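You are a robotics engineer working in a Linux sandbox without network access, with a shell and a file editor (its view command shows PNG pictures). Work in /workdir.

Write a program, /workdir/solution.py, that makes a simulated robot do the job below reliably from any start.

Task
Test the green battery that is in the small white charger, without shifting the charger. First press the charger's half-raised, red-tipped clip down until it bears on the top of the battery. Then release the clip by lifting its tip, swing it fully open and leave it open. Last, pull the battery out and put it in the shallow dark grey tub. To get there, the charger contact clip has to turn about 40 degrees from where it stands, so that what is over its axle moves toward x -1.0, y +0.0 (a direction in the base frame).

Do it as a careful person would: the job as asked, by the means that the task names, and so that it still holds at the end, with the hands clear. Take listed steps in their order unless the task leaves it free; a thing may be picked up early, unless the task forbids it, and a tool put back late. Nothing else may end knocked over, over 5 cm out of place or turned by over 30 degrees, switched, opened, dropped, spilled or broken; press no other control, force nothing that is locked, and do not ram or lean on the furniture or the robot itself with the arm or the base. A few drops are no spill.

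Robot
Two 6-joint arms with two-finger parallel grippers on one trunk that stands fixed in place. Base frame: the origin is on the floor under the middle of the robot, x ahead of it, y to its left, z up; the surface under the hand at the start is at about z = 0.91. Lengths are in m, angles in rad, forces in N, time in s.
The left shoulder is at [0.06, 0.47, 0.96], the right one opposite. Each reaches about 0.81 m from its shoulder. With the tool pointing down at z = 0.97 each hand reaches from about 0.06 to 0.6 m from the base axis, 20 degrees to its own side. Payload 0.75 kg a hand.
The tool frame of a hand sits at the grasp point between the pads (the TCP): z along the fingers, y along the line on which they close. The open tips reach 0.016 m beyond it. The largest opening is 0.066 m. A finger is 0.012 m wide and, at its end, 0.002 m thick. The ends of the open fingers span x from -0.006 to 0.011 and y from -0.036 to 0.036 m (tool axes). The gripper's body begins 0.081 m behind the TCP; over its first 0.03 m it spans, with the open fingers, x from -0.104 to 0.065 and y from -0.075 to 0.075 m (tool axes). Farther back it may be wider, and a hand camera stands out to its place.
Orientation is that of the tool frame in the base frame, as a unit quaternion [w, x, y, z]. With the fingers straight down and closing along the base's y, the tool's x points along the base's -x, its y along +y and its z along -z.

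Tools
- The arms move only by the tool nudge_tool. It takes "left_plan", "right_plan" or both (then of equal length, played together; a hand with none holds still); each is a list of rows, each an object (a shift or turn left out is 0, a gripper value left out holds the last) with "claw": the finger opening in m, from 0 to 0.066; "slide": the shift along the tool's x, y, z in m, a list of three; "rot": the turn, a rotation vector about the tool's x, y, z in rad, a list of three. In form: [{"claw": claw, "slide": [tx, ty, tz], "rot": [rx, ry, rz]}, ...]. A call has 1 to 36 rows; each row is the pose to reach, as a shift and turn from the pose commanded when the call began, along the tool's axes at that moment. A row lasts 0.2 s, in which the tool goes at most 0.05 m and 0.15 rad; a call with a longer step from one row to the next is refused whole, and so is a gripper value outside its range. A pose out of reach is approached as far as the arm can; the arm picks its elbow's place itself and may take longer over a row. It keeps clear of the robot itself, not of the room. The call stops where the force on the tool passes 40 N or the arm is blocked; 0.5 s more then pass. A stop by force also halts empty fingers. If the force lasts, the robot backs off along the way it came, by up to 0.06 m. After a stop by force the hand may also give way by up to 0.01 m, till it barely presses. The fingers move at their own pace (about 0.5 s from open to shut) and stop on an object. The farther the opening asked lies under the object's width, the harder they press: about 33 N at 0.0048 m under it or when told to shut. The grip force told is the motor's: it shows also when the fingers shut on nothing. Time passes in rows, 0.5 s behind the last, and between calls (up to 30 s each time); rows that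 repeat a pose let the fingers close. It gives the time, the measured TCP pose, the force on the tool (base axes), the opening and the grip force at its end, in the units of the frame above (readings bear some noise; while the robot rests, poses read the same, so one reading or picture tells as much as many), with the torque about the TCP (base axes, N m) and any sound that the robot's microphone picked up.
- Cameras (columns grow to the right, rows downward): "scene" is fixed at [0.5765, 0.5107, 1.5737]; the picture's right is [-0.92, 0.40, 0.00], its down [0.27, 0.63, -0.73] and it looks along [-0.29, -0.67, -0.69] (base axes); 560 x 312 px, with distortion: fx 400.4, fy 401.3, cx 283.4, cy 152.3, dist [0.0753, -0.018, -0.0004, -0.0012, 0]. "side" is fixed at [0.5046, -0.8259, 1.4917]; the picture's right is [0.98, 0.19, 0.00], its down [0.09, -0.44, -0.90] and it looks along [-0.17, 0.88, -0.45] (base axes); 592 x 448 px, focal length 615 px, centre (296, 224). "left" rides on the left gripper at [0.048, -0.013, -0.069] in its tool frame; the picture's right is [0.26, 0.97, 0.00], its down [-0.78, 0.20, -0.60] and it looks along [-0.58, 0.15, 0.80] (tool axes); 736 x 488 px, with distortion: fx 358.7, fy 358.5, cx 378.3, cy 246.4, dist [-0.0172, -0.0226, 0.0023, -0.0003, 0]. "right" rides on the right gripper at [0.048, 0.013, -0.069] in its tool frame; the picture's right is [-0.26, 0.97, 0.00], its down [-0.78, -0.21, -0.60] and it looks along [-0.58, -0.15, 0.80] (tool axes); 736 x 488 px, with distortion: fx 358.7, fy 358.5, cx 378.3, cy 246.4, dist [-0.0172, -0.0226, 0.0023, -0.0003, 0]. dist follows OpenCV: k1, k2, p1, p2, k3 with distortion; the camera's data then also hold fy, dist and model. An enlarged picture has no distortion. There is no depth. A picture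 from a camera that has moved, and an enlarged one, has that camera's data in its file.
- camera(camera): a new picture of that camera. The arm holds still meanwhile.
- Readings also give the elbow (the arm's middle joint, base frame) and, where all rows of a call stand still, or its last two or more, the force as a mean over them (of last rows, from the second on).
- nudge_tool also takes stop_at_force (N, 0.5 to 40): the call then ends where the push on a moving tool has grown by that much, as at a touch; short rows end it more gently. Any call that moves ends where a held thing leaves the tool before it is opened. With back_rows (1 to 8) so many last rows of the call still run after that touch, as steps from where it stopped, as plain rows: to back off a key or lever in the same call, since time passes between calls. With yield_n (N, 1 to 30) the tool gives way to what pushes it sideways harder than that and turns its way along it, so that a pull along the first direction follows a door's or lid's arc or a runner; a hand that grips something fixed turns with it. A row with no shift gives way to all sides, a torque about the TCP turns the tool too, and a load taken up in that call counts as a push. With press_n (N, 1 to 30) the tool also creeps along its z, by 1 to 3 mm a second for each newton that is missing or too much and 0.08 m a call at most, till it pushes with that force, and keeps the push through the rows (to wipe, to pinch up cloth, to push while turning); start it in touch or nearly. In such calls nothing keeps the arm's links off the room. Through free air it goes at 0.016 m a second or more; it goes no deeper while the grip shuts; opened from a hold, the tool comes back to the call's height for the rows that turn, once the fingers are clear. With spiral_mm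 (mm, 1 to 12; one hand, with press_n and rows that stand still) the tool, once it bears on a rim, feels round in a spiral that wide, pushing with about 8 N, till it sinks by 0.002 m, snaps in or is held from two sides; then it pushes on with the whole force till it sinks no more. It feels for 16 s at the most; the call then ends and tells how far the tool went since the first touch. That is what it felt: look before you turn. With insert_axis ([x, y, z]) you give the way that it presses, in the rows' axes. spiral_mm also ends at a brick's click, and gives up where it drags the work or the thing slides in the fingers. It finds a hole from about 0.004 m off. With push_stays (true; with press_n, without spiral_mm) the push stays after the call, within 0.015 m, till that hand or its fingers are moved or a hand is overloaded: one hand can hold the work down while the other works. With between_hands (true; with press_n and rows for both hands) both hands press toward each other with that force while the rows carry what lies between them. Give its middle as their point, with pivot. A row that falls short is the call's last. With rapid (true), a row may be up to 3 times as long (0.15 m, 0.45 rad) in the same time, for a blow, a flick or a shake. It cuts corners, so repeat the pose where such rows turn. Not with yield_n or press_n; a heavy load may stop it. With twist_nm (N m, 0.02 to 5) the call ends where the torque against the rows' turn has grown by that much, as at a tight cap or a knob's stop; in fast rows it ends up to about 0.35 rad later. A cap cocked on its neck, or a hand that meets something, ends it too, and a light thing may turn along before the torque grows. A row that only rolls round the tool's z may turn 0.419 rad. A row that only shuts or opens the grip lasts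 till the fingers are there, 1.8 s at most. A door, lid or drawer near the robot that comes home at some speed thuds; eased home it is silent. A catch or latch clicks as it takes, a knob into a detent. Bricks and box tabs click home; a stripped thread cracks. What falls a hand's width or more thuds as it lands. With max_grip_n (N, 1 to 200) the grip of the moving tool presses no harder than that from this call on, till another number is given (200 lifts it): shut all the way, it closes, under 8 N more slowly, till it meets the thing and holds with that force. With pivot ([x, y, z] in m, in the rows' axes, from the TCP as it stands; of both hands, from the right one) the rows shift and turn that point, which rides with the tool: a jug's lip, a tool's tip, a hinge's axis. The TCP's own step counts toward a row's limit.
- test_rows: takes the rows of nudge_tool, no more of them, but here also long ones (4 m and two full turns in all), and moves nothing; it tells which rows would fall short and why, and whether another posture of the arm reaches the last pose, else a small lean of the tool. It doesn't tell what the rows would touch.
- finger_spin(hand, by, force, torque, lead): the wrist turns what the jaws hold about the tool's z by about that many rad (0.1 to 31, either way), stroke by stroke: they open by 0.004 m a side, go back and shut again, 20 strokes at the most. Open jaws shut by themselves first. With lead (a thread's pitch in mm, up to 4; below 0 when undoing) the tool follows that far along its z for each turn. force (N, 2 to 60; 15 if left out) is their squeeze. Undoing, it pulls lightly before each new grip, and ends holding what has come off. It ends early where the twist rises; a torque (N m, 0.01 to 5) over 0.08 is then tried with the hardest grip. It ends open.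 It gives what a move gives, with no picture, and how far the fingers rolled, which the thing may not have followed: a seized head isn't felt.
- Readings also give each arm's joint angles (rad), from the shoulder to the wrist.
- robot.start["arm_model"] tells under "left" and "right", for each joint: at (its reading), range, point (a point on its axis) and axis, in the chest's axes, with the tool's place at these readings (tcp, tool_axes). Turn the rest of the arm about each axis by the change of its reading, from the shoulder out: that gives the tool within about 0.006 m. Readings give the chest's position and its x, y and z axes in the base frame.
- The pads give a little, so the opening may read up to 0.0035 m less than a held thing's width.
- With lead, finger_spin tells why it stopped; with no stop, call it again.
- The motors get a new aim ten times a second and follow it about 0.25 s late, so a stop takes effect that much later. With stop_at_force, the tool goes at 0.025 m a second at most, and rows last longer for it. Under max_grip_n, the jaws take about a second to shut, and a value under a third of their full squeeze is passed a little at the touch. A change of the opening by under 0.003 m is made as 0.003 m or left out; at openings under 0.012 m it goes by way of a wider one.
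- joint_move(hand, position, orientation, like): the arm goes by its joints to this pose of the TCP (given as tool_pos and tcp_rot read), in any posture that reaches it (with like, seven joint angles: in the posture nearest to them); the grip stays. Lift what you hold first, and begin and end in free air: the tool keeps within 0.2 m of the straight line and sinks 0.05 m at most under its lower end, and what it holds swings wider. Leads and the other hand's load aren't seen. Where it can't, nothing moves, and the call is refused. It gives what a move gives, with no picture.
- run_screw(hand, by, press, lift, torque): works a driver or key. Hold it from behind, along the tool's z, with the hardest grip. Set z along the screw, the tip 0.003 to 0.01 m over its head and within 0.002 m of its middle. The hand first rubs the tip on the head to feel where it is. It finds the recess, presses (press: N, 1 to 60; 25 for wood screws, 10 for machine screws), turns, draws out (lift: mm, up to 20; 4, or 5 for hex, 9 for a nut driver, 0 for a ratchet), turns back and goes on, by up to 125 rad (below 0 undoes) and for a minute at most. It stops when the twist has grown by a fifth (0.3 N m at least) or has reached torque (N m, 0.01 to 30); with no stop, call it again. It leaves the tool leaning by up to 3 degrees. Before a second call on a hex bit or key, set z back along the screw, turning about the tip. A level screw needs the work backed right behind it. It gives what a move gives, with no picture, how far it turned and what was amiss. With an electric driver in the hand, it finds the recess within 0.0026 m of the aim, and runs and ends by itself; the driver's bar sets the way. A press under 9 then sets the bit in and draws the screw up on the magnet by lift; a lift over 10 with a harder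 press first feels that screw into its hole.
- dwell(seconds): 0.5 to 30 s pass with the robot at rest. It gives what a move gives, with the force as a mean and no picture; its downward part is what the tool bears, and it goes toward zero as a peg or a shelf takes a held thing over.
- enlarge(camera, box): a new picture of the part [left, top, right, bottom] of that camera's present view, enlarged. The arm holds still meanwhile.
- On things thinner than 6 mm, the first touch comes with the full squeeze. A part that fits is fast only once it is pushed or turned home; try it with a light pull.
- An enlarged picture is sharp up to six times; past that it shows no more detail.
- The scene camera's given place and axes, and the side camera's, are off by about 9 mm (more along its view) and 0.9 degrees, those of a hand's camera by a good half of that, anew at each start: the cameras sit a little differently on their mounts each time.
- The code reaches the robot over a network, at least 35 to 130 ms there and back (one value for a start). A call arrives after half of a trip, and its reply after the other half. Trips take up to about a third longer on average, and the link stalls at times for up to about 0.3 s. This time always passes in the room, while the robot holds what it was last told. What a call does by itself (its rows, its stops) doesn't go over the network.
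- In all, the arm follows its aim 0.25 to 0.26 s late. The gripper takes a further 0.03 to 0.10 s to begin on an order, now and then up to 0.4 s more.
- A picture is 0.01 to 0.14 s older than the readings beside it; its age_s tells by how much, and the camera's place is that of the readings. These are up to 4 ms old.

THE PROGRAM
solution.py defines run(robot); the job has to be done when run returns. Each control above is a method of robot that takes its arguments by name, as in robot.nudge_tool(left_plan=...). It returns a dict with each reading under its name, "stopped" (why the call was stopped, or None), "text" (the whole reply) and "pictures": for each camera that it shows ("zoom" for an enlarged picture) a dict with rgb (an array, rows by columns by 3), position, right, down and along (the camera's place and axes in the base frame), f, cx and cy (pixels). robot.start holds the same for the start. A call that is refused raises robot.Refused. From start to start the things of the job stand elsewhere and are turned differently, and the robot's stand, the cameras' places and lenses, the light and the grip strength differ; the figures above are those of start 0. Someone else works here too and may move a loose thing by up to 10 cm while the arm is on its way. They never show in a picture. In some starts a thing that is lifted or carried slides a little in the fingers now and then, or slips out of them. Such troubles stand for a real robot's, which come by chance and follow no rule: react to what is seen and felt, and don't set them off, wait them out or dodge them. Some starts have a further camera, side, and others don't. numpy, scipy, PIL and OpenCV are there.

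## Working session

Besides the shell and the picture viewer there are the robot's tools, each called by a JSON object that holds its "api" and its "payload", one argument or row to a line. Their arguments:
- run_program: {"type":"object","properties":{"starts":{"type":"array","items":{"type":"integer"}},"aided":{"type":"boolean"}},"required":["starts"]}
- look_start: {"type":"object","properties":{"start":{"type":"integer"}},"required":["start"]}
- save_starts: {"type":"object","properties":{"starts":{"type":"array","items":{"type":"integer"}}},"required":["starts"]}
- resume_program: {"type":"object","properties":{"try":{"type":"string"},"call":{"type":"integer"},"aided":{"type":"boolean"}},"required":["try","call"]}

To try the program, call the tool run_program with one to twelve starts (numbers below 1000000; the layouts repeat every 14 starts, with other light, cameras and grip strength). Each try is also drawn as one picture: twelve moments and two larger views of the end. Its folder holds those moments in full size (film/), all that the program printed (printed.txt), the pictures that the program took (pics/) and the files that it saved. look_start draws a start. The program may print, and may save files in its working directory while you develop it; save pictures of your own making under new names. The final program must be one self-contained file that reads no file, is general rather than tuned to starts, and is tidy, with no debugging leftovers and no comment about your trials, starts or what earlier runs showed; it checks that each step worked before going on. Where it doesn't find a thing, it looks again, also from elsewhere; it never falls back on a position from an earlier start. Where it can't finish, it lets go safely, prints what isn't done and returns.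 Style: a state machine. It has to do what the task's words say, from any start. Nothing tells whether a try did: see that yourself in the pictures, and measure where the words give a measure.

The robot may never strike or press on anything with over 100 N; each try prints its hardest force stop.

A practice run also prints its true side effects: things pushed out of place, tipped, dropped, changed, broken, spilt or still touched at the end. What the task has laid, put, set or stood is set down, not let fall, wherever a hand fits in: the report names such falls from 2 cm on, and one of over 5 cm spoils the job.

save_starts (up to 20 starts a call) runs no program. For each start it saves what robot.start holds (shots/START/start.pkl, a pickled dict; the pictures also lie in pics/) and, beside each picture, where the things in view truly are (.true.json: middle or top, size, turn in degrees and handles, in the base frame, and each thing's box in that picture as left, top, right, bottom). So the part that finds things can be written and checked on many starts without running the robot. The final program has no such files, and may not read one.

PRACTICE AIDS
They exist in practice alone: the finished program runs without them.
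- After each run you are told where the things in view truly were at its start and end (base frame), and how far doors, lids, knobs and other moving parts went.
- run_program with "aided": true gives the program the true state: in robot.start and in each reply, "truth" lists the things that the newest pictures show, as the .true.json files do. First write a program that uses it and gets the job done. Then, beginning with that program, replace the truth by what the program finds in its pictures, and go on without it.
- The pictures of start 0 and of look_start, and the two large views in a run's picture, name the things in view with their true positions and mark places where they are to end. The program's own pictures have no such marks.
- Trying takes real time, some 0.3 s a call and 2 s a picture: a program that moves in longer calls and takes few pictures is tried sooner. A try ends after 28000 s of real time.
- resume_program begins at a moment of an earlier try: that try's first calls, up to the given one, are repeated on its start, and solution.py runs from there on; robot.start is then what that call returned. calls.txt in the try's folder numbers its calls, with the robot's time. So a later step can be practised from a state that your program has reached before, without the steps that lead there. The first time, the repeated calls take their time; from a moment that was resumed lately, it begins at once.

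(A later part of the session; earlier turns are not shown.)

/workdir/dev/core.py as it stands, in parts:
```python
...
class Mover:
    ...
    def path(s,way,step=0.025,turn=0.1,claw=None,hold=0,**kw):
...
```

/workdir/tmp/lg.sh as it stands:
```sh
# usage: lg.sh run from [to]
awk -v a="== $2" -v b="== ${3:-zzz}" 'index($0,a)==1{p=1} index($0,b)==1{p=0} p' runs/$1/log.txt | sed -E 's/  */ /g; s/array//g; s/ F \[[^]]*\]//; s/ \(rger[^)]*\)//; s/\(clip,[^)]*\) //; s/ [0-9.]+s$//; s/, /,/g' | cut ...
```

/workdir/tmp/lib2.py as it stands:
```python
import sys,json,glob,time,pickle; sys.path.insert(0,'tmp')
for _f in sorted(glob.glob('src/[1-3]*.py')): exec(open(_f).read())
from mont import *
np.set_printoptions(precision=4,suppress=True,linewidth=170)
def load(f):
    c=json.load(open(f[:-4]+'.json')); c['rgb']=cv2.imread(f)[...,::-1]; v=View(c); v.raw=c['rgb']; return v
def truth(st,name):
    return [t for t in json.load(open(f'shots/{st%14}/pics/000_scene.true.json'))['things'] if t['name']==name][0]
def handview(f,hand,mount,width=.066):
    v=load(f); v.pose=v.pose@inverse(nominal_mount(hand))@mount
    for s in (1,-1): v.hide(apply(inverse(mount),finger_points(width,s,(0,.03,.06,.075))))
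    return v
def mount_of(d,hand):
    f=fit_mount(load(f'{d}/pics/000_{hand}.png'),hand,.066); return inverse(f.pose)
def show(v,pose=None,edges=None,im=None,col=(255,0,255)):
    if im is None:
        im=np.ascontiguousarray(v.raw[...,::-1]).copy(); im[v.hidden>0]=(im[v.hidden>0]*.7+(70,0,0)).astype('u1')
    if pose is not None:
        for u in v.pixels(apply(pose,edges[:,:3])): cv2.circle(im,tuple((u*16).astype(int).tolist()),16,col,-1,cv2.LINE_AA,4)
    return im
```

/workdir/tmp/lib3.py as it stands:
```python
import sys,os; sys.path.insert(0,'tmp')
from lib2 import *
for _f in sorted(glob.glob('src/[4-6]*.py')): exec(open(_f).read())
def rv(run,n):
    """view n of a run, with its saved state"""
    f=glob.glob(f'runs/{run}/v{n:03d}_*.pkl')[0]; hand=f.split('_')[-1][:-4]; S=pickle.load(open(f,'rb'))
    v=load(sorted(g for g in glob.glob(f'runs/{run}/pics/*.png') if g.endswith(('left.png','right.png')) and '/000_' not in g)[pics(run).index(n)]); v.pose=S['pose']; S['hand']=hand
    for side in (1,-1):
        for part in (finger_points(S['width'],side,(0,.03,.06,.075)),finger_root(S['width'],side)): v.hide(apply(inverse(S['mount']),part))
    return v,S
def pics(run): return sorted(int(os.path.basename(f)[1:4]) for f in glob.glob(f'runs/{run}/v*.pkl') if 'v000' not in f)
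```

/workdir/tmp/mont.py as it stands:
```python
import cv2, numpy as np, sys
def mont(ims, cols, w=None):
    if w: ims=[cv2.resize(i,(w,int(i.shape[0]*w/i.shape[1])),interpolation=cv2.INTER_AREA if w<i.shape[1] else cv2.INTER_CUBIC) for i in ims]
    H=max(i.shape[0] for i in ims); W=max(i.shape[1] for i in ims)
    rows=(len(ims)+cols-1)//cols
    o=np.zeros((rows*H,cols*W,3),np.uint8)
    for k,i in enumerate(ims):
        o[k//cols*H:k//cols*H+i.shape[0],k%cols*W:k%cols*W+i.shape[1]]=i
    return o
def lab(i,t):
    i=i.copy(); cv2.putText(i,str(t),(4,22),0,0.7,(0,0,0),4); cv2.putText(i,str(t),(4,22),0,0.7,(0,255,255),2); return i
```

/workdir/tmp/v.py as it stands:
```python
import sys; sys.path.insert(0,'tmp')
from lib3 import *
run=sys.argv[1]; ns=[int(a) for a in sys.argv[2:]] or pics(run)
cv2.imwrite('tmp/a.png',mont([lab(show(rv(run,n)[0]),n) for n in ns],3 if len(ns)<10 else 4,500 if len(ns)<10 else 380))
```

{"api": "run_program", "payload": {
  "starts": [9,200,201,202,203,204,205,206,207,208,209,210],
  "aided": true
}}

```text
start 9: the program ran to its end; ended at 139 s after 87 calls; force stops 0; side effects: none; picture: runs/016_start9/film.png
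truly, at the start (base frame, m): charger contact clip middle [0.533, 0.11, 1.008], turned to 45.0 degrees (shut -4.0, open 100.0); rechargeable battery middle [0.538, 0.11, 0.955], turned 90.0 degrees; battery tub top [0.512, -0.154, 0.914], turned -105.0 degrees; battery tub middle [0.512, -0.154, 0.92], turned -105.0 degrees; battery charger middle [0.525, 0.11, 0.949], turned -90.0 degrees; empty can middle [0.42, 0.5, 0.967], turned 56.0 degrees; empty can middle [0.42, 0.59, 0.967], turned -101.0 degrees; teal hand towel middle [0.479, -0.419, 0.913], its own corners [[0.634, -0.567, 0.913], [0.636, -0.285, 0.914], [0.333, -0.277, 0.913], [0.33, -0.559, 0.915]], 100% lying open
truly, at the end (base frame, m): charger contact clip middle [0.565, 0.11, 1.018], turned to 100.0 degrees (shut -4.0, open 100.0); rechargeable battery middle [0.509, -0.152, 0.921], turned 164.0 degrees; battery tub top [0.509, -0.153, 0.914], turned -105.0 degrees; empty can middle [0.42, 0.5, 0.967], turned 56.0 degrees; teal hand towel middle [0.479, -0.419, 0.913], its own corners [[0.634, -0.567, 0.913], [0.636, -0.285, 0.914], [0.333, -0.277, 0.913], [0.33, -0.559, 0.915]], 100% lying open; empty can middle [0.42, 0.59, 0.967], turned -101.0 degrees; battery tub middle [0.509, -0.153, 0.92], turned -105.0 degrees; empty can middle [0.42, 0.68, 0.967], turned -143.0 degrees; battery charger middle [0.525, 0.11, 0.949], turned -90.0 degrees
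truly, parts that move: charger contact clip turns from -4 (shut) to 100 (open) degrees: 45 at the start, -0 to 100 on the way, 100 at the end; battery charger socket switch turns from -9 (shut) to 9 (open) degrees: 9 at the start, 9 to 9 on the way, 9 at the end; hand vacuum power button slides from 0 (shut) to 2 (open) mm: -0 at the start, -0 to -0 on the way, -0 at the end
survey approach press open pull carry relay rel z=0.922 pick carry rel z=0.921 check withdraw

start 200: the program ran to its end; ended at 153 s after 95 calls; force stops 0; side effects: none; picture: runs/016_start200/film.png
truly, at the start (base frame, m): charger contact clip middle [0.533, 0.06, 1.008], turned to 45.0 degrees (shut -4.0, open 100.0); rechargeable battery middle [0.537, 0.06, 0.955], turned 90.0 degrees; battery tub top [0.513, -0.193, 0.914], turned -113.0 degrees; battery charger middle [0.525, 0.06, 0.949], turned -90.0 degrees; battery tub middle [0.513, -0.193, 0.92], turned -113.0 degrees; empty can middle [0.42, 0.45, 0.967], turned 56.0 degrees; empty can middle [0.42, 0.54, 0.967], turned -101.0 degrees
truly, at the end (base frame, m): charger contact clip middle [0.564, 0.06, 1.018], turned to 100.0 degrees (shut -4.0, open 100.0); rechargeable battery middle [0.514, -0.194, 0.921], turned 157.0 degrees; battery tub top [0.512, -0.193, 0.914], turned -113.0 degrees; empty can middle [0.42, 0.45, 0.967], turned 56.0 degrees; empty can middle [0.42, 0.54, 0.967], turned -101.0 degrees; teal hand towel middle [0.479, -0.469, 0.913], its own corners [[0.634, -0.617, 0.913], [0.636, -0.335, 0.914], [0.333, -0.327, 0.913], [0.33, -0.609, 0.915]], 100% lying open; empty can middle [0.42, 0.63, 0.967], turned -143.0 degrees; battery tub middle [0.512, -0.193, 0.92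], turned -113.0 degrees
truly, parts that move: charger contact clip turns from -4 (shut) to 100 (open) degrees: 45 at the start, 0.2 to 100 on the way, 100 at the end; battery charger socket switch turns from -9 (shut) to 9 (open) degrees: 9 at the start, 9 to 9 on the way, 9 at the end
survey approach press open pull carry relay rel z=0.922 pick carry rel z=0.922 check withdraw

start 201: the program ran to its end; ended at 95 s after 49 calls; force stops 0; side effects: none; picture: runs/016_start201/film.png
truly, at the start (base frame, m): charger contact clip middle [0.533, 0.11, 1.008], turned to 45.0 degrees (shut -4.0, open 100.0); rechargeable battery middle [0.538, 0.11, 0.955], turned 90.0 degrees; battery tub top [0.402, -0.09, 0.914], turned 5.0 degrees; teal hand towel middle [0.479, -0.419, 0.913], its own corners [[0.634, -0.567, 0.913], [0.636, -0.285, 0.914], [0.333, -0.277, 0.913], [0.33, -0.559, 0.915]], 100% lying open; battery charger middle [0.525, 0.11, 0.949], turned -90.0 degrees; battery tub middle [0.402, -0.09, 0.92], turned 5.0 degrees; empty can middle [0.42, 0.5, 0.967], turned 56.0 degrees; white hand towel middle [0.479, -0.749, 0.913], its own corners [[0.634, -0.897, 0.913], [0.636, -0.615, 0.913], [0.333, -0.607, 0.913], [0.33, -0.889, 0.915]], 100% lying open
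truly, at the end (base frame, m): charger contact clip middle [0.564, 0.11, 1.018], turned to 99.4 degrees (shut -4.0, open 100.0); rechargeable battery middle [0.402, -0.09, 0.921], turned -73.0 degrees; battery tub top [0.402, -0.09, 0.914], turned 5.0 degrees; empty can middle [0.42, 0.5, 0.967], turned 56.0 degrees; teal hand towel middle [0.479, -0.419, 0.913], its own corners [[0.634, -0.567, 0.913], [0.636, -0.285, 0.914], [0.333, -0.277, 0.913], [0.33, -0.559, 0.915]], 100% lying open; empty can middle [0.42, 0.59, 0.967], turned -101.0 degrees; empty can middle [0.42, 0.68, 0.967], turned -143.0 degrees; white hand towel middle [0.479, -0.749, 0.913], its own corners [[0.634, -0.897, 0.913], [0.636, -0.615, 0.913], [0.333, -0.607, 0.913], [0.33, -0.889, 0.915]], 100% lying open; battery charger middle [0.525, 0.11, 0.949], turned -90.0 degrees
truly, parts that move: charger contact clip turns from -4 (shut) to 100 (open) degrees: 45 at the start, 0.1 to 99.4 on the way, 99.4 at the end; battery charger socket switch turns from -9 (shut) to 9 (open) degrees: 9 at the start, 9 to 9 on the way, 9 at the end
survey approach press open pull carry rel z=0.938 check withdraw

start 202: the program ran to its end; ended at 152 s after 100 calls; force stops 0; side effects: none; picture: runs/016_start202/film.png
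truly, at the start (base frame, m): charger contact clip middle [0.583, 0.16, 1.008], turned to 45.0 degrees (shut -4.0, open 100.0); rechargeable battery middle [0.588, 0.16, 0.955], turned 90.0 degrees; battery tub top [0.611, -0.047, 0.914], turned 115.0 degrees; teal hand towel middle [0.529, -0.369, 0.913], its own corners [[0.684, -0.517, 0.913], [0.686, -0.235, 0.914], [0.383, -0.227, 0.913], [0.38, -0.509, 0.915]], 100% lying open; battery charger middle [0.575, 0.16, 0.949], turned -90.0 degrees; white hand towel middle [0.529, -0.699, 0.913], its own corners [[0.684, -0.847, 0.913], [0.686, -0.565, 0.913], [0.383, -0.557, 0.913], [0.38, -0.839, 0.915]], 100% lying open; empty can middle [0.47, 0.55, 0.967], turned 56.0 degrees
truly, at the end (base frame, m): charger contact clip middle [0.615, 0.159, 1.018], turned to 100.0 degrees (shut -4.0, open 100.0); rechargeable battery middle [0.623, -0.045, 0.921], turned -162.0 degrees; battery tub top [0.609, -0.049, 0.914], turned 115.0 degrees; empty can middle [0.47, 0.55, 0.967], turned 56.0 degrees; teal hand towel middle [0.529, -0.369, 0.913], its own corners [[0.684, -0.517, 0.913], [0.686, -0.235, 0.914], [0.383, -0.227, 0.913], [0.38, -0.509, 0.915]], 100% lying open; empty can middle [0.47, 0.64, 0.967], turned -101.0 degrees; battery charger middle [0.575, 0.159, 0.949], turned -90.0 degrees
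truly, parts that move: charger contact clip turns from -4 (shut) to 100 (open) degrees: 45 at the start, -0 to 100 on the way, 100 at the end; dehumidifier power button slides from 0 (shut) to 3 (open) mm: -0 at the start, -0 to -0 on the way, -0 at the end; battery charger socket switch turns from -9 (shut) to 9 (open) degrees: 9 at the start, 9 to 9 on the way, 9 at the end; hand vacuum power button slides from 0 (shut) to 2 (open) mm: -0 at the start, -0 to -0 on the way, -0 at the end
survey approach press open pull carry relay rel z=0.92 pick carry rel z=0.931 check withdraw

start 203: the program ran to its end; ended at 85 s after 52 calls; force stops 0; side effects: none; picture: runs/016_start203/film.png
truly, at the start (base frame, m): charger contact clip middle [0.533, -0.09, 1.008], turned to 45.0 degrees (shut -4.0, open 100.0); rechargeable battery middle [0.538, -0.09, 0.955], turned 90.0 degrees; battery tub top [0.365, -0.224, 0.914], turned 118.0 degrees; empty can middle [0.42, 0.48, 0.967], turned -143.0 degrees; empty can middle [0.42, 0.39, 0.967], turned -101.0 degrees; empty can middle [0.42, 0.3, 0.967], turned 56.0 degrees; battery tub middle [0.365, -0.224, 0.92], turned 118.0 degrees; can crusher lever middle [0.653, 0.7, 1.195], turned to 80.0 degrees (shut 0.0, open 80.0); battery charger middle [0.525, -0.09, 0.949], turned -90.0 degrees; dehumidifier middle [0.735, 0.21, 1.1], turned -90.0 degrees; dehumidifier tank middle [0.689, 0.21, 0.98], turned 0.0 degrees
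truly, at the end (base frame, m): charger contact clip middle [0.565, -0.09, 1.018], turned to 100.0 degrees (shut -4.0, open 100.0); rechargeable battery middle [0.364, -0.223, 0.921], turned 32.0 degrees; battery tub top [0.361, -0.224, 0.914], turned 118.0 degrees; empty can middle [0.42, 0.48, 0.967], turned -143.0 degrees; empty can middle [0.42, 0.39, 0.967], turned -101.0 degrees; empty can middle [0.42, 0.3, 0.967], turned 56.0 degrees; battery tub middle [0.361, -0.224, 0.92], turned 118.0 degrees; can crusher lever middle [0.653, 0.7, 1.195], turned to 80.0 degrees (shut 0.0, open 80.0); teal hand towel middle [0.479, -0.619, 0.913], its own corners [[0.634, -0.767, 0.913], [0.636, -0.485, 0.914], [0.333, -0.477, 0.913], [0.33, -0.759, 0.915]], 100% lying open; battery charger middle [0.525, -0.09, 0.949], turned -90.0 degrees; dehumidifier middle [0.735, 0.21, 1.1], turned -90.0 degrees; dehumidifier tank middle [0.689, 0.21, 0.98], turned 0.0 degrees
truly, parts that move: charger contact clip turns from -4 (shut) to 100 (open) degrees: 45 at the start, 0.1 to 100 on the way, 100 at the end; can crusher lever turns from 0 (shut) to 80 (open) degrees: 80 at the start, 80 to 80 on the way, 80 at the end; dehumidifier power button slides from 0 (shut) to 3 (open) mm: -0 at the start, -0 to -0 on the way, -0 at the end; battery charger socket switch turns from -9 (shut) to 9 (open) degrees: 9 at the start, 9 to 9 on the way, 9 at the end
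survey approach press open pull carry rel z=0.925 check withdraw

start 204: the program ran to its end; ended at 98 s after 56 calls; force stops 0; side effects: none; picture: runs/016_start204/film.png
truly, at the start (base frame, m): charger contact clip middle [0.533, 0.11, 1.008], turned to 45.0 degrees (shut -4.0, open 100.0); rechargeable battery middle [0.538, 0.11, 0.955], turned 90.0 degrees; battery tub top [0.462, -0.019, 0.914], turned -20.0 degrees; battery tub middle [0.462, -0.019, 0.92], turned -20.0 degrees; battery charger middle [0.525, 0.11, 0.949], turned -90.0 degrees; empty can middle [0.42, 0.5, 0.967], turned 56.0 degrees
truly, at the end (base frame, m): charger contact clip middle [0.565, 0.11, 1.018], turned to 100.0 degrees (shut -4.0, open 100.0); rechargeable battery middle [0.458, -0.019, 0.921], turned -110.0 degrees; battery tub top [0.462, -0.018, 0.914], turned -20.0 degrees; empty can middle [0.42, 0.5, 0.967], turned 56.0 degrees; teal hand towel middle [0.479, -0.419, 0.913], its own corners [[0.634, -0.567, 0.913], [0.636, -0.285, 0.914], [0.333, -0.277, 0.913], [0.33, -0.559, 0.915]], 100% lying open; empty can middle [0.42, 0.59, 0.967], turned -101.0 degrees; empty can middle [0.42, 0.68, 0.967], turned -143.0 degrees; battery charger middle [0.525, 0.11, 0.949], turned -90.0 degrees
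truly, parts that move: charger contact clip turns from -4 (shut) to 100 (open) degrees: 45 at the start, 0.2 to 100 on the way, 100 at the end; battery charger socket switch turns from -9 (shut) to 9 (open) degrees: 9 at the start, 9 to 9 on the way, 9 at the end
survey approach press open pull carry rel z=0.922 check withdraw

start 205: the program ran to its end; ended at 146 s after 93 calls; force stops 0; side effects: none; picture: runs/016_start205/film.png
truly, at the start (base frame, m): charger contact clip middle [0.533, 0.11, 1.008], turned to 45.0 degrees (shut -4.0, open 100.0); rechargeable battery middle [0.538, 0.11, 0.955], turned 90.0 degrees; battery tub top [0.512, -0.154, 0.914], turned -105.0 degrees; empty can middle [0.42, 0.68, 0.967], turned -143.0 degrees; empty can middle [0.42, 0.59, 0.967], turned -101.0 degrees; teal hand towel middle [0.479, -0.419, 0.913], its own corners [[0.634, -0.567, 0.913], [0.636, -0.285, 0.914], [0.333, -0.277, 0.913], [0.33, -0.559, 0.915]], 100% lying open; empty can middle [0.42, 0.5, 0.967], turned 56.0 degrees; white hand towel middle [0.479, -0.749, 0.913], its own corners [[0.634, -0.897, 0.913], [0.636, -0.615, 0.913], [0.333, -0.607, 0.913], [0.33, -0.889, 0.915]], 100% lying open
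truly, at the end (base frame, m): charger contact clip middle [0.565, 0.11, 1.018], turned to 100.0 degrees (shut -4.0, open 100.0); rechargeable battery middle [0.514, -0.154, 0.921], turned 165.0 degrees; battery tub top [0.514, -0.155, 0.914], turned -105.0 degrees; empty can middle [0.42, 0.5, 0.967], turned 56.0 degrees; teal hand towel middle [0.479, -0.419, 0.913], its own corners [[0.634, -0.567, 0.913], [0.636, -0.285, 0.914], [0.333, -0.277, 0.913], [0.33, -0.559, 0.915]], 100% lying open; empty can middle [0.42, 0.59, 0.967], turned -101.0 degrees; battery tub middle [0.514, -0.155, 0.92], turned -105.0 degrees; empty can middle [0.42, 0.68, 0.967], turned -143.0 degrees; battery charger middle [0.525, 0.11, 0.949], turned -90.0 degrees
truly, parts that move: charger contact clip turns from -4 (shut) to 100 (open) degrees: 45 at the start, 0.2 to 100 on the way, 100 at the end; dehumidifier power button slides from 0 (shut) to 3 (open) mm: -0 at the start, -0 to -0 on the way, -0 at the end; battery charger socket switch turns from -9 (shut) to 9 (open) degrees: 9 at the start, 9 to 9 on the way, 9 at the end
survey approach press open pull carry relay rel z=0.921 pick carry rel z=0.921 check withdraw

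start 206: the program ran to its end; ended at 85 s after 50 calls; force stops 0; side effects: none; picture: runs/016_start206/film.png
truly, at the start (base frame, m): charger contact clip middle [0.533, 0.16, 1.008], turned to 45.0 degrees (shut -4.0, open 100.0); rechargeable battery middle [0.538, 0.16, 0.955], turned 90.0 degrees; battery tub top [0.356, 0.077, 0.914], turned 129.0 degrees; battery tub middle [0.356, 0.077, 0.92], turned 129.0 degrees; teal hand towel middle [0.479, -0.369, 0.913], its own corners [[0.634, -0.517, 0.913], [0.636, -0.235, 0.914], [0.333, -0.227, 0.913], [0.33, -0.509, 0.915]], 100% lying open; battery charger middle [0.525, 0.16, 0.949], turned -90.0 degrees; white hand towel middle [0.479, -0.699, 0.913], its own corners [[0.634, -0.847, 0.913], [0.636, -0.565, 0.913], [0.333, -0.557, 0.913], [0.33, -0.839, 0.915]], 100% lying open; empty can middle [0.42, 0.55, 0.967], turned 56.0 degrees
truly, at the end (base frame, m): charger contact clip middle [0.564, 0.159, 1.018], turned to 99.6 degrees (shut -4.0, open 100.0); rechargeable battery middle [0.354, 0.076, 0.921], turned -152.0 degrees; battery tub top [0.359, 0.078, 0.914], turned 129.0 degrees; empty can middle [0.42, 0.55, 0.967], turned 56.0 degrees; teal hand towel middle [0.479, -0.369, 0.913], its own corners [[0.634, -0.517, 0.913], [0.636, -0.235, 0.914], [0.333, -0.227, 0.913], [0.33, -0.509, 0.915]], 100% lying open; battery tub middle [0.359, 0.078, 0.92], turned 129.0 degrees; empty can middle [0.42, 0.64, 0.967], turned -101.0 degrees; white hand towel middle [0.479, -0.699, 0.913], its own corners [[0.634, -0.847, 0.913], [0.636, -0.565, 0.913], [0.333, -0.557, 0.913], [0.33, -0.839, 0.915]], 100% lying open; battery charger middle [0.525, 0.159, 0.949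], turned -90.0 degrees
truly, parts that move: charger contact clip turns from -4 (shut) to 100 (open) degrees: 45 at the start, 0.1 to 99.6 on the way, 99.6 at the end; battery charger socket switch turns from -9 (shut) to 9 (open) degrees: 9 at the start, 9 to 9 on the way, 9 at the end
survey approach press open pull carry rel z=0.923 check withdraw

start 207: the program ran to its end; ended at 103 s after 55 calls; force stops 0; side effects: none; picture: runs/016_start207/film.png
truly, at the start (base frame, m): charger contact clip middle [0.533, 0.11, 1.008], turned to 45.0 degrees (shut -4.0, open 100.0); rechargeable battery middle [0.538, 0.11, 0.955], turned 90.0 degrees; battery tub top [0.543, -0.03, 0.914], turned -25.0 degrees; battery charger middle [0.525, 0.11, 0.949], turned -90.0 degrees; battery tub middle [0.543, -0.03, 0.92], turned -25.0 degrees; empty can middle [0.42, 0.5, 0.967], turned 56.0 degrees
truly, at the end (base frame, m): charger contact clip middle [0.563, 0.11, 1.018], turned to 98.2 degrees (shut -4.0, open 100.0); rechargeable battery middle [0.542, -0.028, 0.921], turned -114.0 degrees; battery tub top [0.542, -0.033, 0.914], turned -27.0 degrees; empty can middle [0.42, 0.5, 0.967], turned 56.0 degrees; teal hand towel middle [0.479, -0.419, 0.913], its own corners [[0.634, -0.567, 0.913], [0.636, -0.285, 0.914], [0.333, -0.277, 0.913], [0.33, -0.559, 0.915]], 100% lying open; empty can middle [0.42, 0.59, 0.967], turned -101.0 degrees; empty can middle [0.42, 0.68, 0.967], turned -143.0 degrees; battery charger middle [0.525, 0.11, 0.949], turned -90.0 degrees
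truly, parts that move: charger contact clip turns from -4 (shut) to 100 (open) degrees: 45 at the start, -0.1 to 98.2 on the way, 98.2 at the end; battery charger socket switch turns from -9 (shut) to 9 (open) degrees: 9 at the start, 9 to 9 on the way, 9 at the end
survey approach press open pull carry rel z=0.925 check withdraw

start 208: the program ran to its end; ended at 87 s after 51 calls; force stops 0; side effects: none; picture: runs/016_start208/film.png
truly, at the start (base frame, m): charger contact clip middle [0.533, 0.06, 1.008], turned to 45.0 degrees (shut -4.0, open 100.0); rechargeable battery middle [0.538, 0.06, 0.955], turned 90.0 degrees; battery tub top [0.407, -0.036, 0.914], turned 94.0 degrees; battery tub middle [0.407, -0.036, 0.92], turned 94.0 degrees; battery charger middle [0.525, 0.06, 0.949], turned -90.0 degrees; empty can middle [0.42, 0.45, 0.967], turned 56.0 degrees; empty can middle [0.42, 0.54, 0.967], turned -101.0 degrees
truly, at the end (base frame, m): charger contact clip middle [0.563, 0.06, 1.018], turned to 98.4 degrees (shut -4.0, open 100.0); rechargeable battery middle [0.406, -0.038, 0.921], turned -177.0 degrees; battery tub top [0.407, -0.036, 0.914], turned 94.0 degrees; empty can middle [0.42, 0.45, 0.967], turned 56.0 degrees; empty can middle [0.42, 0.54, 0.967], turned -101.0 degrees; teal hand towel middle [0.479, -0.469, 0.913], its own corners [[0.634, -0.617, 0.913], [0.636, -0.335, 0.914], [0.333, -0.327, 0.913], [0.33, -0.609, 0.915]], 100% lying open; empty can middle [0.42, 0.63, 0.967], turned -143.0 degrees; battery tub middle [0.407, -0.036, 0.92], turned 94.0 degrees
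truly, parts that move: charger contact clip turns from -4 (shut) to 100 (open) degrees: 45 at the start, -0 to 98.4 on the way, 98.4 at the end; battery charger socket switch turns from -9 (shut) to 9 (open) degrees: 9 at the start, 9 to 9 on the way, 9 at the end
survey approach press open pull carry rel z=0.923 check withdraw

start 209: the program ran to its end; ended at 71 s after 58 calls; force stops 0; side effects: none; picture: runs/016_start209/film.png
truly, at the start (base frame, m): charger contact clip middle [0.583, 0.16, 1.008], turned to 45.0 degrees (shut -4.0, open 100.0); rechargeable battery middle [0.588, 0.16, 0.955], turned 90.0 degrees; battery tub top [0.506, 0.048, 0.914], turned -20.0 degrees; teal hand towel middle [0.529, -0.369, 0.913], its own corners [[0.684, -0.517, 0.913], [0.686, -0.235, 0.914], [0.383, -0.227, 0.913], [0.38, -0.509, 0.915]], 100% lying open; battery tub middle [0.506, 0.048, 0.92], turned -20.0 degrees; battery charger middle [0.575, 0.16, 0.949], turned -90.0 degrees; white hand towel middle [0.529, -0.699, 0.913], its own corners [[0.684, -0.847, 0.913], [0.686, -0.565, 0.913], [0.383, -0.557, 0.913], [0.38, -0.839, 0.915]], 100% lying open; empty can middle [0.47, 0.55, 0.967], turned 56.0 degrees
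truly, at the end (base frame, m): charger contact clip middle [0.583, 0.16, 1.008], turned to 45.0 degrees (shut -4.0, open 100.0); rechargeable battery middle [0.588, 0.16, 0.955], turned 90.0 degrees; battery tub top [0.506, 0.048, 0.914], turned -20.0 degrees; empty can middle [0.47, 0.55, 0.967], turned 56.0 degrees; teal hand towel middle [0.529, -0.369, 0.913], its own corners [[0.684, -0.517, 0.913], [0.686, -0.235, 0.914], [0.383, -0.227, 0.913], [0.38, -0.509, 0.915]], 100% lying open; empty can middle [0.47, 0.64, 0.967], turned -101.0 degrees; white hand towel middle [0.529, -0.699, 0.913], its own corners [[0.684, -0.847, 0.913], [0.686, -0.565, 0.913], [0.383, -0.557, 0.913], [0.38, -0.839, 0.915]], 100% lying open; battery charger middle [0.575, 0.16, 0.949], turned -90.0 degrees
truly, parts that move: charger contact clip turns from -4 (shut) to 100 (open) degrees: 45 at the start, 45 to 45 on the way, 45 at the end; dehumidifier power button slides from 0 (shut) to 3 (open) mm: -0 at the start, -0 to -0 on the way, -0 at the end
Stopped: the step "approach" keeps failing. Not done: pressing the clip down, opening the clip, pulling the battery out, putting the battery in the tub.
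survey approach approach survey approach approach approach approach survey approach approach survey withdraw

start 210: the program ran to its end; ended at 157 s after 96 calls; force stops 0; side effects: none; picture: runs/016_start210/film.png
truly, at the start (base frame, m): charger contact clip middle [0.533, 0.16, 1.008], turned to 45.0 degrees (shut -4.0, open 100.0); rechargeable battery middle [0.538, 0.16, 0.955], turned 90.0 degrees; battery tub top [0.506, -0.104, 0.914], turned -14.0 degrees; teal hand towel middle [0.479, -0.369, 0.913], its own corners [[0.634, -0.517, 0.913], [0.636, -0.235, 0.914], [0.333, -0.227, 0.913], [0.33, -0.509, 0.915]], 100% lying open; battery charger middle [0.525, 0.16, 0.949], turned -90.0 degrees; white hand towel middle [0.479, -0.699, 0.913], its own corners [[0.634, -0.847, 0.913], [0.636, -0.565, 0.913], [0.333, -0.557, 0.913], [0.33, -0.839, 0.915]], 100% lying open; empty can middle [0.42, 0.55, 0.967], turned 56.0 degrees
truly, at the end (base frame, m): charger contact clip middle [0.564, 0.159, 1.018], turned to 99.2 degrees (shut -4.0, open 100.0); rechargeable battery middle [0.507, -0.104, 0.921], turned 76.0 degrees; battery tub top [0.506, -0.104, 0.914], turned -14.0 degrees; empty can middle [0.42, 0.55, 0.967], turned 56.0 degrees; teal hand towel middle [0.479, -0.369, 0.913], its own corners [[0.634, -0.517, 0.913], [0.636, -0.235, 0.914], [0.333, -0.227, 0.913], [0.33, -0.509, 0.915]], 100% lying open; empty can middle [0.42, 0.64, 0.967], turned -101.0 degrees; battery charger middle [0.525, 0.159, 0.949], turned -90.0 degrees; battery tub middle [0.506, -0.104, 0.92], turned -14.0 degrees
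truly, parts that move: charger contact clip turns from -4 (shut) to 100 (open) degrees: 45 at the start, 0.3 to 99.2 on the way, 99.2 at the end; battery charger socket switch turns from -9 (shut) to 9 (open) degrees: 9 at the start, 9 to 9 on the way, 9 at the end; hand vacuum power button slides from 0 (shut) to 2 (open) mm: -0 at the start, -0 to -0 on the way, -0 at the end
survey approach press open pull carry relay rel z=0.922 pick carry rel z=0.921 check withdraw
```

```bash
cd /workdir; sh tmp/lg.sh 016_start209 survey | cut -c1-130 | grep -v "^ pic .* s[ic]" | head -60; python3 tmp/v.py 016_start209 $(ls runs/016_start209/v*.pkl | sed -E 's/.*v0*([0-9]+)_.*/\1/' | grep -v '^0$' | head -6)
```

```text
== survey left 0.0
 find_charger None
 find_charger (1.0,0.98)
 find_charger (1.0,0.72)
 find_charger None
 find_tub [((1.0,0.94),([0.501,0.041,0.907]))]
 find_tub [((1.0,1.0),([0.505,0.049,0.914]))]
 find_tub []
 find_tub []
== approach left 0.0
 l t 5.5 10 to [0.476 0.159 1.056] err [-1. 0.4 1.3] w 0.066 
 pic 3 left (tery,[0.588,0.16,0.955],0,90.0) (tub*,[0.506,0.048,0.914],None,-20.0)
 find_charger (1.0,0.72)
 located [0.5899 0.1597 0.9265] yaw 0.7 rise -3.1 lean [-0.6 1.3 0. ]
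 l t 7.8 6 to [0.445 0.158 1.01 ] err [-1. -0.9 -0.4] w 0.066 
 pic 5 left (tery,[0.588,0.16,0.955],0,90.0) (tub*,[0.506,0.048,0.914],None,-20.0)
 track_charger None
 track_charger None
== approach left 7.8
 l t 10.5 6 to [0.48 0.158 1.06 ] err [ 0.7 -0.3 -1.1] w 0.066 
 pic 7 left (tery,[0.588,0.16,0.955],0,90.0) (tub*,[0.506,0.048,0.914],None,-20.0)
 find_charger None
 track_charger None
== survey left 10.5
 l t 12.8 5 to [0.492 0.187 1.092] err [ 0.5 -0.3 -2. ] w 0.066 
 pic 9 left (tery,[0.588,0.16,0.955],0,90.0) (tub*,[0.506,0.048,0.914],None,-20.0)
 find_charger None
 find_charger None
 find_charger None
 l t 15.2 6 to [0.511 0.201 1.098] err [-1.4 0.6 1.2] w 0.066 
 pic 13 left (tery,[0.588,0.16,0.955],0,90.0) (tub*,[0.506,0.048,0.914],None,-20.0)
 find_charger None
 l t 17.5 6 to [0.538 0.326 1.101] err [0.6 1.1 0.1] w 0.066 
 pic 15 left (tery,[0.588,0.16,0.955],0,90.0) (tub*,[0.506,0.048,0.914],None,-20.0)
 find_charger None
 l t 20.5 10 to [0.382 0.138 1.11 ] err [-0.2 1.8 0.5] w 0.066 
 pic 17 left (tery,[0.588,0.16,0.955],0,90.0) (tub*,[0.506,0.048,0.914],None,-20.0)
 find_charger (1.0,0.71)
== approach left 20.5
 l t 24.0 12 to [0.471 0.164 1.06 ] err [-0. -0.1 1.1] w 0.066 
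 pic 19 left (tery,[0.588,0.16,0.955],0,90.0) (tub*,[0.506,0.048,0.914],None,-20.0)
 find_charger (1.0,0.74)
 located [0.5901 0.1597 0.9265] yaw 0.5 rise -2.8 lean [-0.4 1.5 0. ]
 l t 26.2 6 to [0.445 0.158 1.009] err [ 0.7 -1.1 0. ] w 0.066 
 pic 21 left (tery,[0.588,0.16,0.955],0,90.0) (tub*,[0.506,0.048,0.914],None,-20.0)
 track_charger None
 track_charger None
== approach left 26.2
 l t 28.8 6 to [0.48 0.159 1.059] err [ 0.2 -0.5 -0.4] w 0.066 
 pic 23 left (tery,[0.588,0.16,0.955],0,90.0) (tub*,[0.506,0.048,0.914],None,-20.0)
 find_charger (1.0,0.71)
 located [0.5901 0.1601 0.9265] yaw 0.7 rise -3.2 lean [-0.3 1.3 0. ]
 l t 31.1 6 to [0.445 0.158 1.01 ] err [ 0.2 -0.9 -0.8] w 0.066 
 pic 25 left (tery,[0.588,0.16,0.955],0,90.0) (tub*,[0.506,0.048,0.914],None,-20.0)
 track_charger None
 track_charger None
== approach left 31.1
 l t 33.7 6 to [0.48 0.159 1.06 ] err [-1.4 -0.6 -0.1] w 0.066 
 pic 27 left (tery,[0.588,0.16,0.955],0,90.0) (tub*,[0.506,0.048,0.914],None,-20.0)
 find_charger None
```

View /workdir/tmp/a.png

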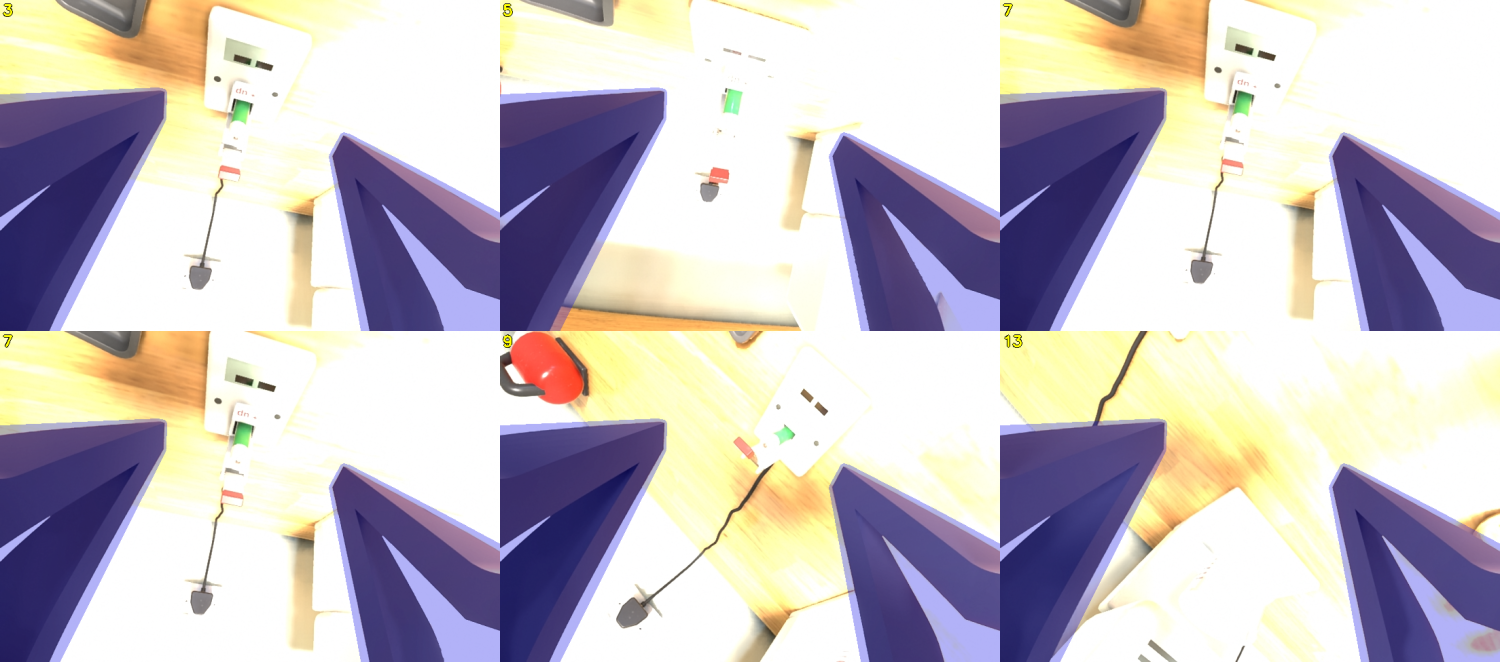

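{"api": "save_starts", "payload": {
  "starts": [300,301,302,303,304,305,306,307,308,309,310,311,312,313,314,315,316,317,318,319]
}}

```text
shots/300: start.pkl, pics/000_scene.true.json, pics/000_right.true.json, pics/000_left.true.json, pics/000_side.true.json
shots/301: start.pkl, pics/000_scene.true.json, pics/000_right.true.json, pics/000_left.true.json, pics/000_side.true.json
shots/302: start.pkl, pics/000_scene.true.json, pics/000_right.true.json, pics/000_left.true.json, pics/000_side.true.json
shots/303: start.pkl, pics/000_scene.true.json, pics/000_right.true.json, pics/000_left.true.json, pics/000_side.true.json
shots/304: start.pkl, pics/000_scene.true.json, pics/000_right.true.json, pics/000_left.true.json, pics/000_side.true.json
shots/305: start.pkl, pics/000_scene.true.json, pics/000_right.true.json, pics/000_left.true.json, pics/000_side.true.json
shots/306: start.pkl, pics/000_scene.true.json, pics/000_right.true.json, pics/000_left.true.json, pics/000_side.true.json
shots/307: start.pkl, pics/000_scene.true.json, pics/000_right.true.json, pics/000_left.true.json, pics/000_side.true.json
shots/308: start.pkl, pics/000_scene.true.json, pics/000_right.true.json, pics/000_left.true.json, pics/000_side.true.json
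shots/309: start.pkl, pics/000_scene.true.json, pics/000_right.true.json, pics/000_left.true.json, pics/000_side.true.json
shots/310: start.pkl, pics/000_scene.true.json, pics/000_right.true.json, pics/000_left.true.json, pics/000_side.true.json
shots/311: start.pkl, pics/000_scene.true.json, pics/000_right.true.json, pics/000_left.true.json, pics/000_side.true.json
shots/312: start.pkl, pics/000_scene.true.json, pics/000_right.true.json, pics/000_left.true.json, pics/000_side.true.json
shots/313: start.pkl, pics/000_scene.true.json, pics/000_right.true.json, pics/000_left.true.json, pics/000_side.true.json
shots/314: start.pkl, pics/000_scene.true.json, pics/000_right.true.json, pics/000_left.true.json, pics/000_side.true.json
shots/315: start.pkl, pics/000_scene.true.json, pics/000_right.true.json, pics/000_left.true.json, pics/000_side.true.json
shots/316: start.pkl, pics/000_scene.true.json, pics/000_right.true.json, pics/000_left.true.json, pics/000_side.true.json
shots/317: start.pkl, pics/000_scene.true.json, pics/000_right.true.json, pics/000_left.true.json, pics/000_side.true.json
shots/318: start.pkl, pics/000_scene.true.json, pics/000_right.true.json, pics/000_left.true.json, pics/000_side.true.json
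shots/319: start.pkl, pics/000_scene.true.json, pics/000_right.true.json, pics/000_left.true.json, pics/000_side.true.json
```

{"api": "save_starts", "payload": {
  "starts": [320,321,322,323,324,325,326,327,328,329,330,331,332,333,334,335,336,337,338,339]
}}

```text
shots/320: start.pkl, pics/000_scene.true.json, pics/000_right.true.json, pics/000_left.true.json, pics/000_side.true.json
shots/321: start.pkl, pics/000_scene.true.json, pics/000_right.true.json, pics/000_left.true.json, pics/000_side.true.json
shots/322: start.pkl, pics/000_scene.true.json, pics/000_right.true.json, pics/000_left.true.json, pics/000_side.true.json
shots/323: start.pkl, pics/000_scene.true.json, pics/000_right.true.json, pics/000_left.true.json, pics/000_side.true.json
shots/324: start.pkl, pics/000_scene.true.json, pics/000_right.true.json, pics/000_left.true.json, pics/000_side.true.json
shots/325: start.pkl, pics/000_scene.true.json, pics/000_right.true.json, pics/000_left.true.json, pics/000_side.true.json
shots/326: start.pkl, pics/000_scene.true.json, pics/000_right.true.json, pics/000_left.true.json, pics/000_side.true.json
shots/327: start.pkl, pics/000_scene.true.json, pics/000_right.true.json, pics/000_left.true.json, pics/000_side.true.json
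shots/328: start.pkl, pics/000_scene.true.json, pics/000_right.true.json, pics/000_left.true.json, pics/000_side.true.json
shots/329: start.pkl, pics/000_scene.true.json, pics/000_right.true.json, pics/000_left.true.json, pics/000_side.true.json
shots/330: start.pkl, pics/000_scene.true.json, pics/000_right.true.json, pics/000_left.true.json, pics/000_side.true.json
shots/331: start.pkl, pics/000_scene.true.json, pics/000_right.true.json, pics/000_left.true.json, pics/000_side.true.json
shots/332: start.pkl, pics/000_scene.true.json, pics/000_right.true.json, pics/000_left.true.json, pics/000_side.true.json
shots/333: start.pkl, pics/000_scene.true.json, pics/000_right.true.json, pics/000_left.true.json, pics/000_side.true.json
shots/334: start.pkl, pics/000_scene.true.json, pics/000_right.true.json, pics/000_left.true.json, pics/000_side.true.json
shots/335: start.pkl, pics/000_scene.true.json, pics/000_right.true.json, pics/000_left.true.json, pics/000_side.true.json
shots/336: start.pkl, pics/000_scene.true.json, pics/000_right.true.json, pics/000_left.true.json, pics/000_side.true.json
shots/337: start.pkl, pics/000_scene.true.json, pics/000_right.true.json, pics/000_left.true.json, pics/000_side.true.json
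shots/338: start.pkl, pics/000_scene.true.json, pics/000_right.true.json, pics/000_left.true.json, pics/000_side.true.json
shots/339: start.pkl, pics/000_scene.true.json, pics/000_right.true.json, pics/000_left.true.json, pics/000_side.true.json
```

{"api": "save_starts", "payload": {
  "starts": [340,341,342,343,344,345,346,347,348,349,350,351,352,353,354,355,356,357,358,359]
}}

```text
shots/340: start.pkl, pics/000_scene.true.json, pics/000_right.true.json, pics/000_left.true.json, pics/000_side.true.json
shots/341: start.pkl, pics/000_scene.true.json, pics/000_right.true.json, pics/000_left.true.json, pics/000_side.true.json
shots/342: start.pkl, pics/000_scene.true.json, pics/000_right.true.json, pics/000_left.true.json, pics/000_side.true.json
shots/343: start.pkl, pics/000_scene.true.json, pics/000_right.true.json, pics/000_left.true.json, pics/000_side.true.json
shots/344: start.pkl, pics/000_scene.true.json, pics/000_right.true.json, pics/000_left.true.json, pics/000_side.true.json
shots/345: start.pkl, pics/000_scene.true.json, pics/000_right.true.json, pics/000_left.true.json, pics/000_side.true.json
shots/346: start.pkl, pics/000_scene.true.json, pics/000_right.true.json, pics/000_left.true.json, pics/000_side.true.json
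shots/347: start.pkl, pics/000_scene.true.json, pics/000_right.true.json, pics/000_left.true.json, pics/000_side.true.json
shots/348: start.pkl, pics/000_scene.true.json, pics/000_right.true.json, pics/000_left.true.json, pics/000_side.true.json
shots/349: start.pkl, pics/000_scene.true.json, pics/000_right.true.json, pics/000_left.true.json, pics/000_side.true.json
shots/350: start.pkl, pics/000_scene.true.json, pics/000_right.true.json, pics/000_left.true.json, pics/000_side.true.json
shots/351: start.pkl, pics/000_scene.true.json, pics/000_right.true.json, pics/000_left.true.json, pics/000_side.true.json
shots/352: start.pkl, pics/000_scene.true.json, pics/000_right.true.json, pics/000_left.true.json, pics/000_side.true.json
shots/353: start.pkl, pics/000_scene.true.json, pics/000_right.true.json, pics/000_left.true.json, pics/000_side.true.json
shots/354: start.pkl, pics/000_scene.true.json, pics/000_right.true.json, pics/000_left.true.json, pics/000_side.true.json
shots/355: start.pkl, pics/000_scene.true.json, pics/000_right.true.json, pics/000_left.true.json, pics/000_side.true.json
shots/356: start.pkl, pics/000_scene.true.json, pics/000_right.true.json, pics/000_left.true.json, pics/000_side.true.json
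shots/357: start.pkl, pics/000_scene.true.json, pics/000_right.true.json, pics/000_left.true.json, pics/000_side.true.json
shots/358: start.pkl, pics/000_scene.true.json, pics/000_right.true.json, pics/000_left.true.json, pics/000_side.true.json
shots/359: start.pkl, pics/000_scene.true.json, pics/000_right.true.json, pics/000_left.true.json, pics/000_side.true.json
```

{"api": "save_starts", "payload": {
  "starts": [360,361,362,363,364,365,366,367,368,369,370,371,372,373,374,375,376,377,378,209]
}}

```text
shots/360: start.pkl, pics/000_scene.true.json, pics/000_right.true.json, pics/000_left.true.json, pics/000_side.true.json
shots/361: start.pkl, pics/000_scene.true.json, pics/000_right.true.json, pics/000_left.true.json, pics/000_side.true.json
shots/362: start.pkl, pics/000_scene.true.json, pics/000_right.true.json, pics/000_left.true.json, pics/000_side.true.json
shots/363: start.pkl, pics/000_scene.true.json, pics/000_right.true.json, pics/000_left.true.json, pics/000_side.true.json
shots/364: start.pkl, pics/000_scene.true.json, pics/000_right.true.json, pics/000_left.true.json, pics/000_side.true.json
shots/365: start.pkl, pics/000_scene.true.json, pics/000_right.true.json, pics/000_left.true.json, pics/000_side.true.json
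shots/366: start.pkl, pics/000_scene.true.json, pics/000_right.true.json, pics/000_left.true.json, pics/000_side.true.json
shots/367: start.pkl, pics/000_scene.true.json, pics/000_right.true.json, pics/000_left.true.json, pics/000_side.true.json
shots/368: start.pkl, pics/000_scene.true.json, pics/000_right.true.json, pics/000_left.true.json, pics/000_side.true.json
shots/369: start.pkl, pics/000_scene.true.json, pics/000_right.true.json, pics/000_left.true.json, pics/000_side.true.json
shots/370: start.pkl, pics/000_scene.true.json, pics/000_right.true.json, pics/000_left.true.json, pics/000_side.true.json
shots/371: start.pkl, pics/000_scene.true.json, pics/000_right.true.json, pics/000_left.true.json, pics/000_side.true.json
shots/372: start.pkl, pics/000_scene.true.json, pics/000_right.true.json, pics/000_left.true.json, pics/000_side.true.json
shots/373: start.pkl, pics/000_scene.true.json, pics/000_right.true.json, pics/000_left.true.json, pics/000_side.true.json
shots/374: start.pkl, pics/000_scene.true.json, pics/000_right.true.json, pics/000_left.true.json, pics/000_side.true.json
shots/375: start.pkl, pics/000_scene.true.json, pics/000_right.true.json, pics/000_left.true.json, pics/000_side.true.json
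shots/376: start.pkl, pics/000_scene.true.json, pics/000_right.true.json, pics/000_left.true.json, pics/000_side.true.json
shots/377: start.pkl, pics/000_scene.true.json, pics/000_right.true.json, pics/000_left.true.json, pics/000_side.true.json
shots/378: start.pkl, pics/000_scene.true.json, pics/000_right.true.json, pics/000_left.true.json, pics/000_side.true.json
shots/209: start.pkl, pics/000_scene.true.json, pics/000_right.true.json, pics/000_left.true.json, pics/000_side.true.json
```

```bash
cd /workdir; cat > tmp/e1.py <<'E'
import sys; sys.path.insert(0,'tmp')
from lib2 import *
import os
rows=[]
for d in glob.glob('shots/*'):
    st=int(d.split('/')[1]); r=[st]
    for c in ('left','right','scene','side'):
        im=cv2.imread(f'{d}/pics/000_{c}.png')
        r.append(float(np.median(im[:im.shape[0]//4 if c in('left','right') else None,:].mean(2))) if im is not None else -1)
    rows.append(r)
R=np.array(rows); print(len(R)); print(np.percentile(R[:,1:],[0,2,10,50,90,98,100],axis=0))
o=R[np.argsort(R[:,1])]; print(o[:8].astype(int)); print(o[-12:].astype(int))
sel=list(o[:4,0])+list(o[-8:,0])
cv2.imwrite('tmp/a.png',mont([lab(cv2.imread(f'shots/{int(s)}/pics/000_left.png'),int(s)) for s in sel],4,380))
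E
python3 tmp/e1.py
```

```text
108
[[101.6667  94.6667  91.3333 104.3333]
 [110.9933 101.0933 110.6667 112.66  ]
 [121.5667 108.9333 120.5667 123.3667]
 [178.3333 132.1667 141.     140.1667]
 [209.4333 158.6667 161.4333 162.6333]
 [219.6733 181.7267 173.5267 173.3933]
 [234.3333 195.3333 177.6667 182.3333]]
[[324 101 127 123 114]
 [349 107 157 165 138]
 [300 110 144 132 146]
 [321 113 148 156 140]
 [343 113 161 117 133]
 [371 116 103 110 116]
 [342 117 136 139 129]
 [307 119 134 156 130]]
[[378 209 166 145 175]
 [  3 209 145 127 138]
 [306 210 114 137 126]
 [359 211 124 151 149]
 [  2 211 128 138 138]
 [327 213 116 131 143]
 [313 214 131 152 157]
 [339 215 186 164 147]
 [325 217 157 164 157]
 [345 220 157 118 163]
 [209 230 152 172 141]
 [369 234 122 144 140]]
```

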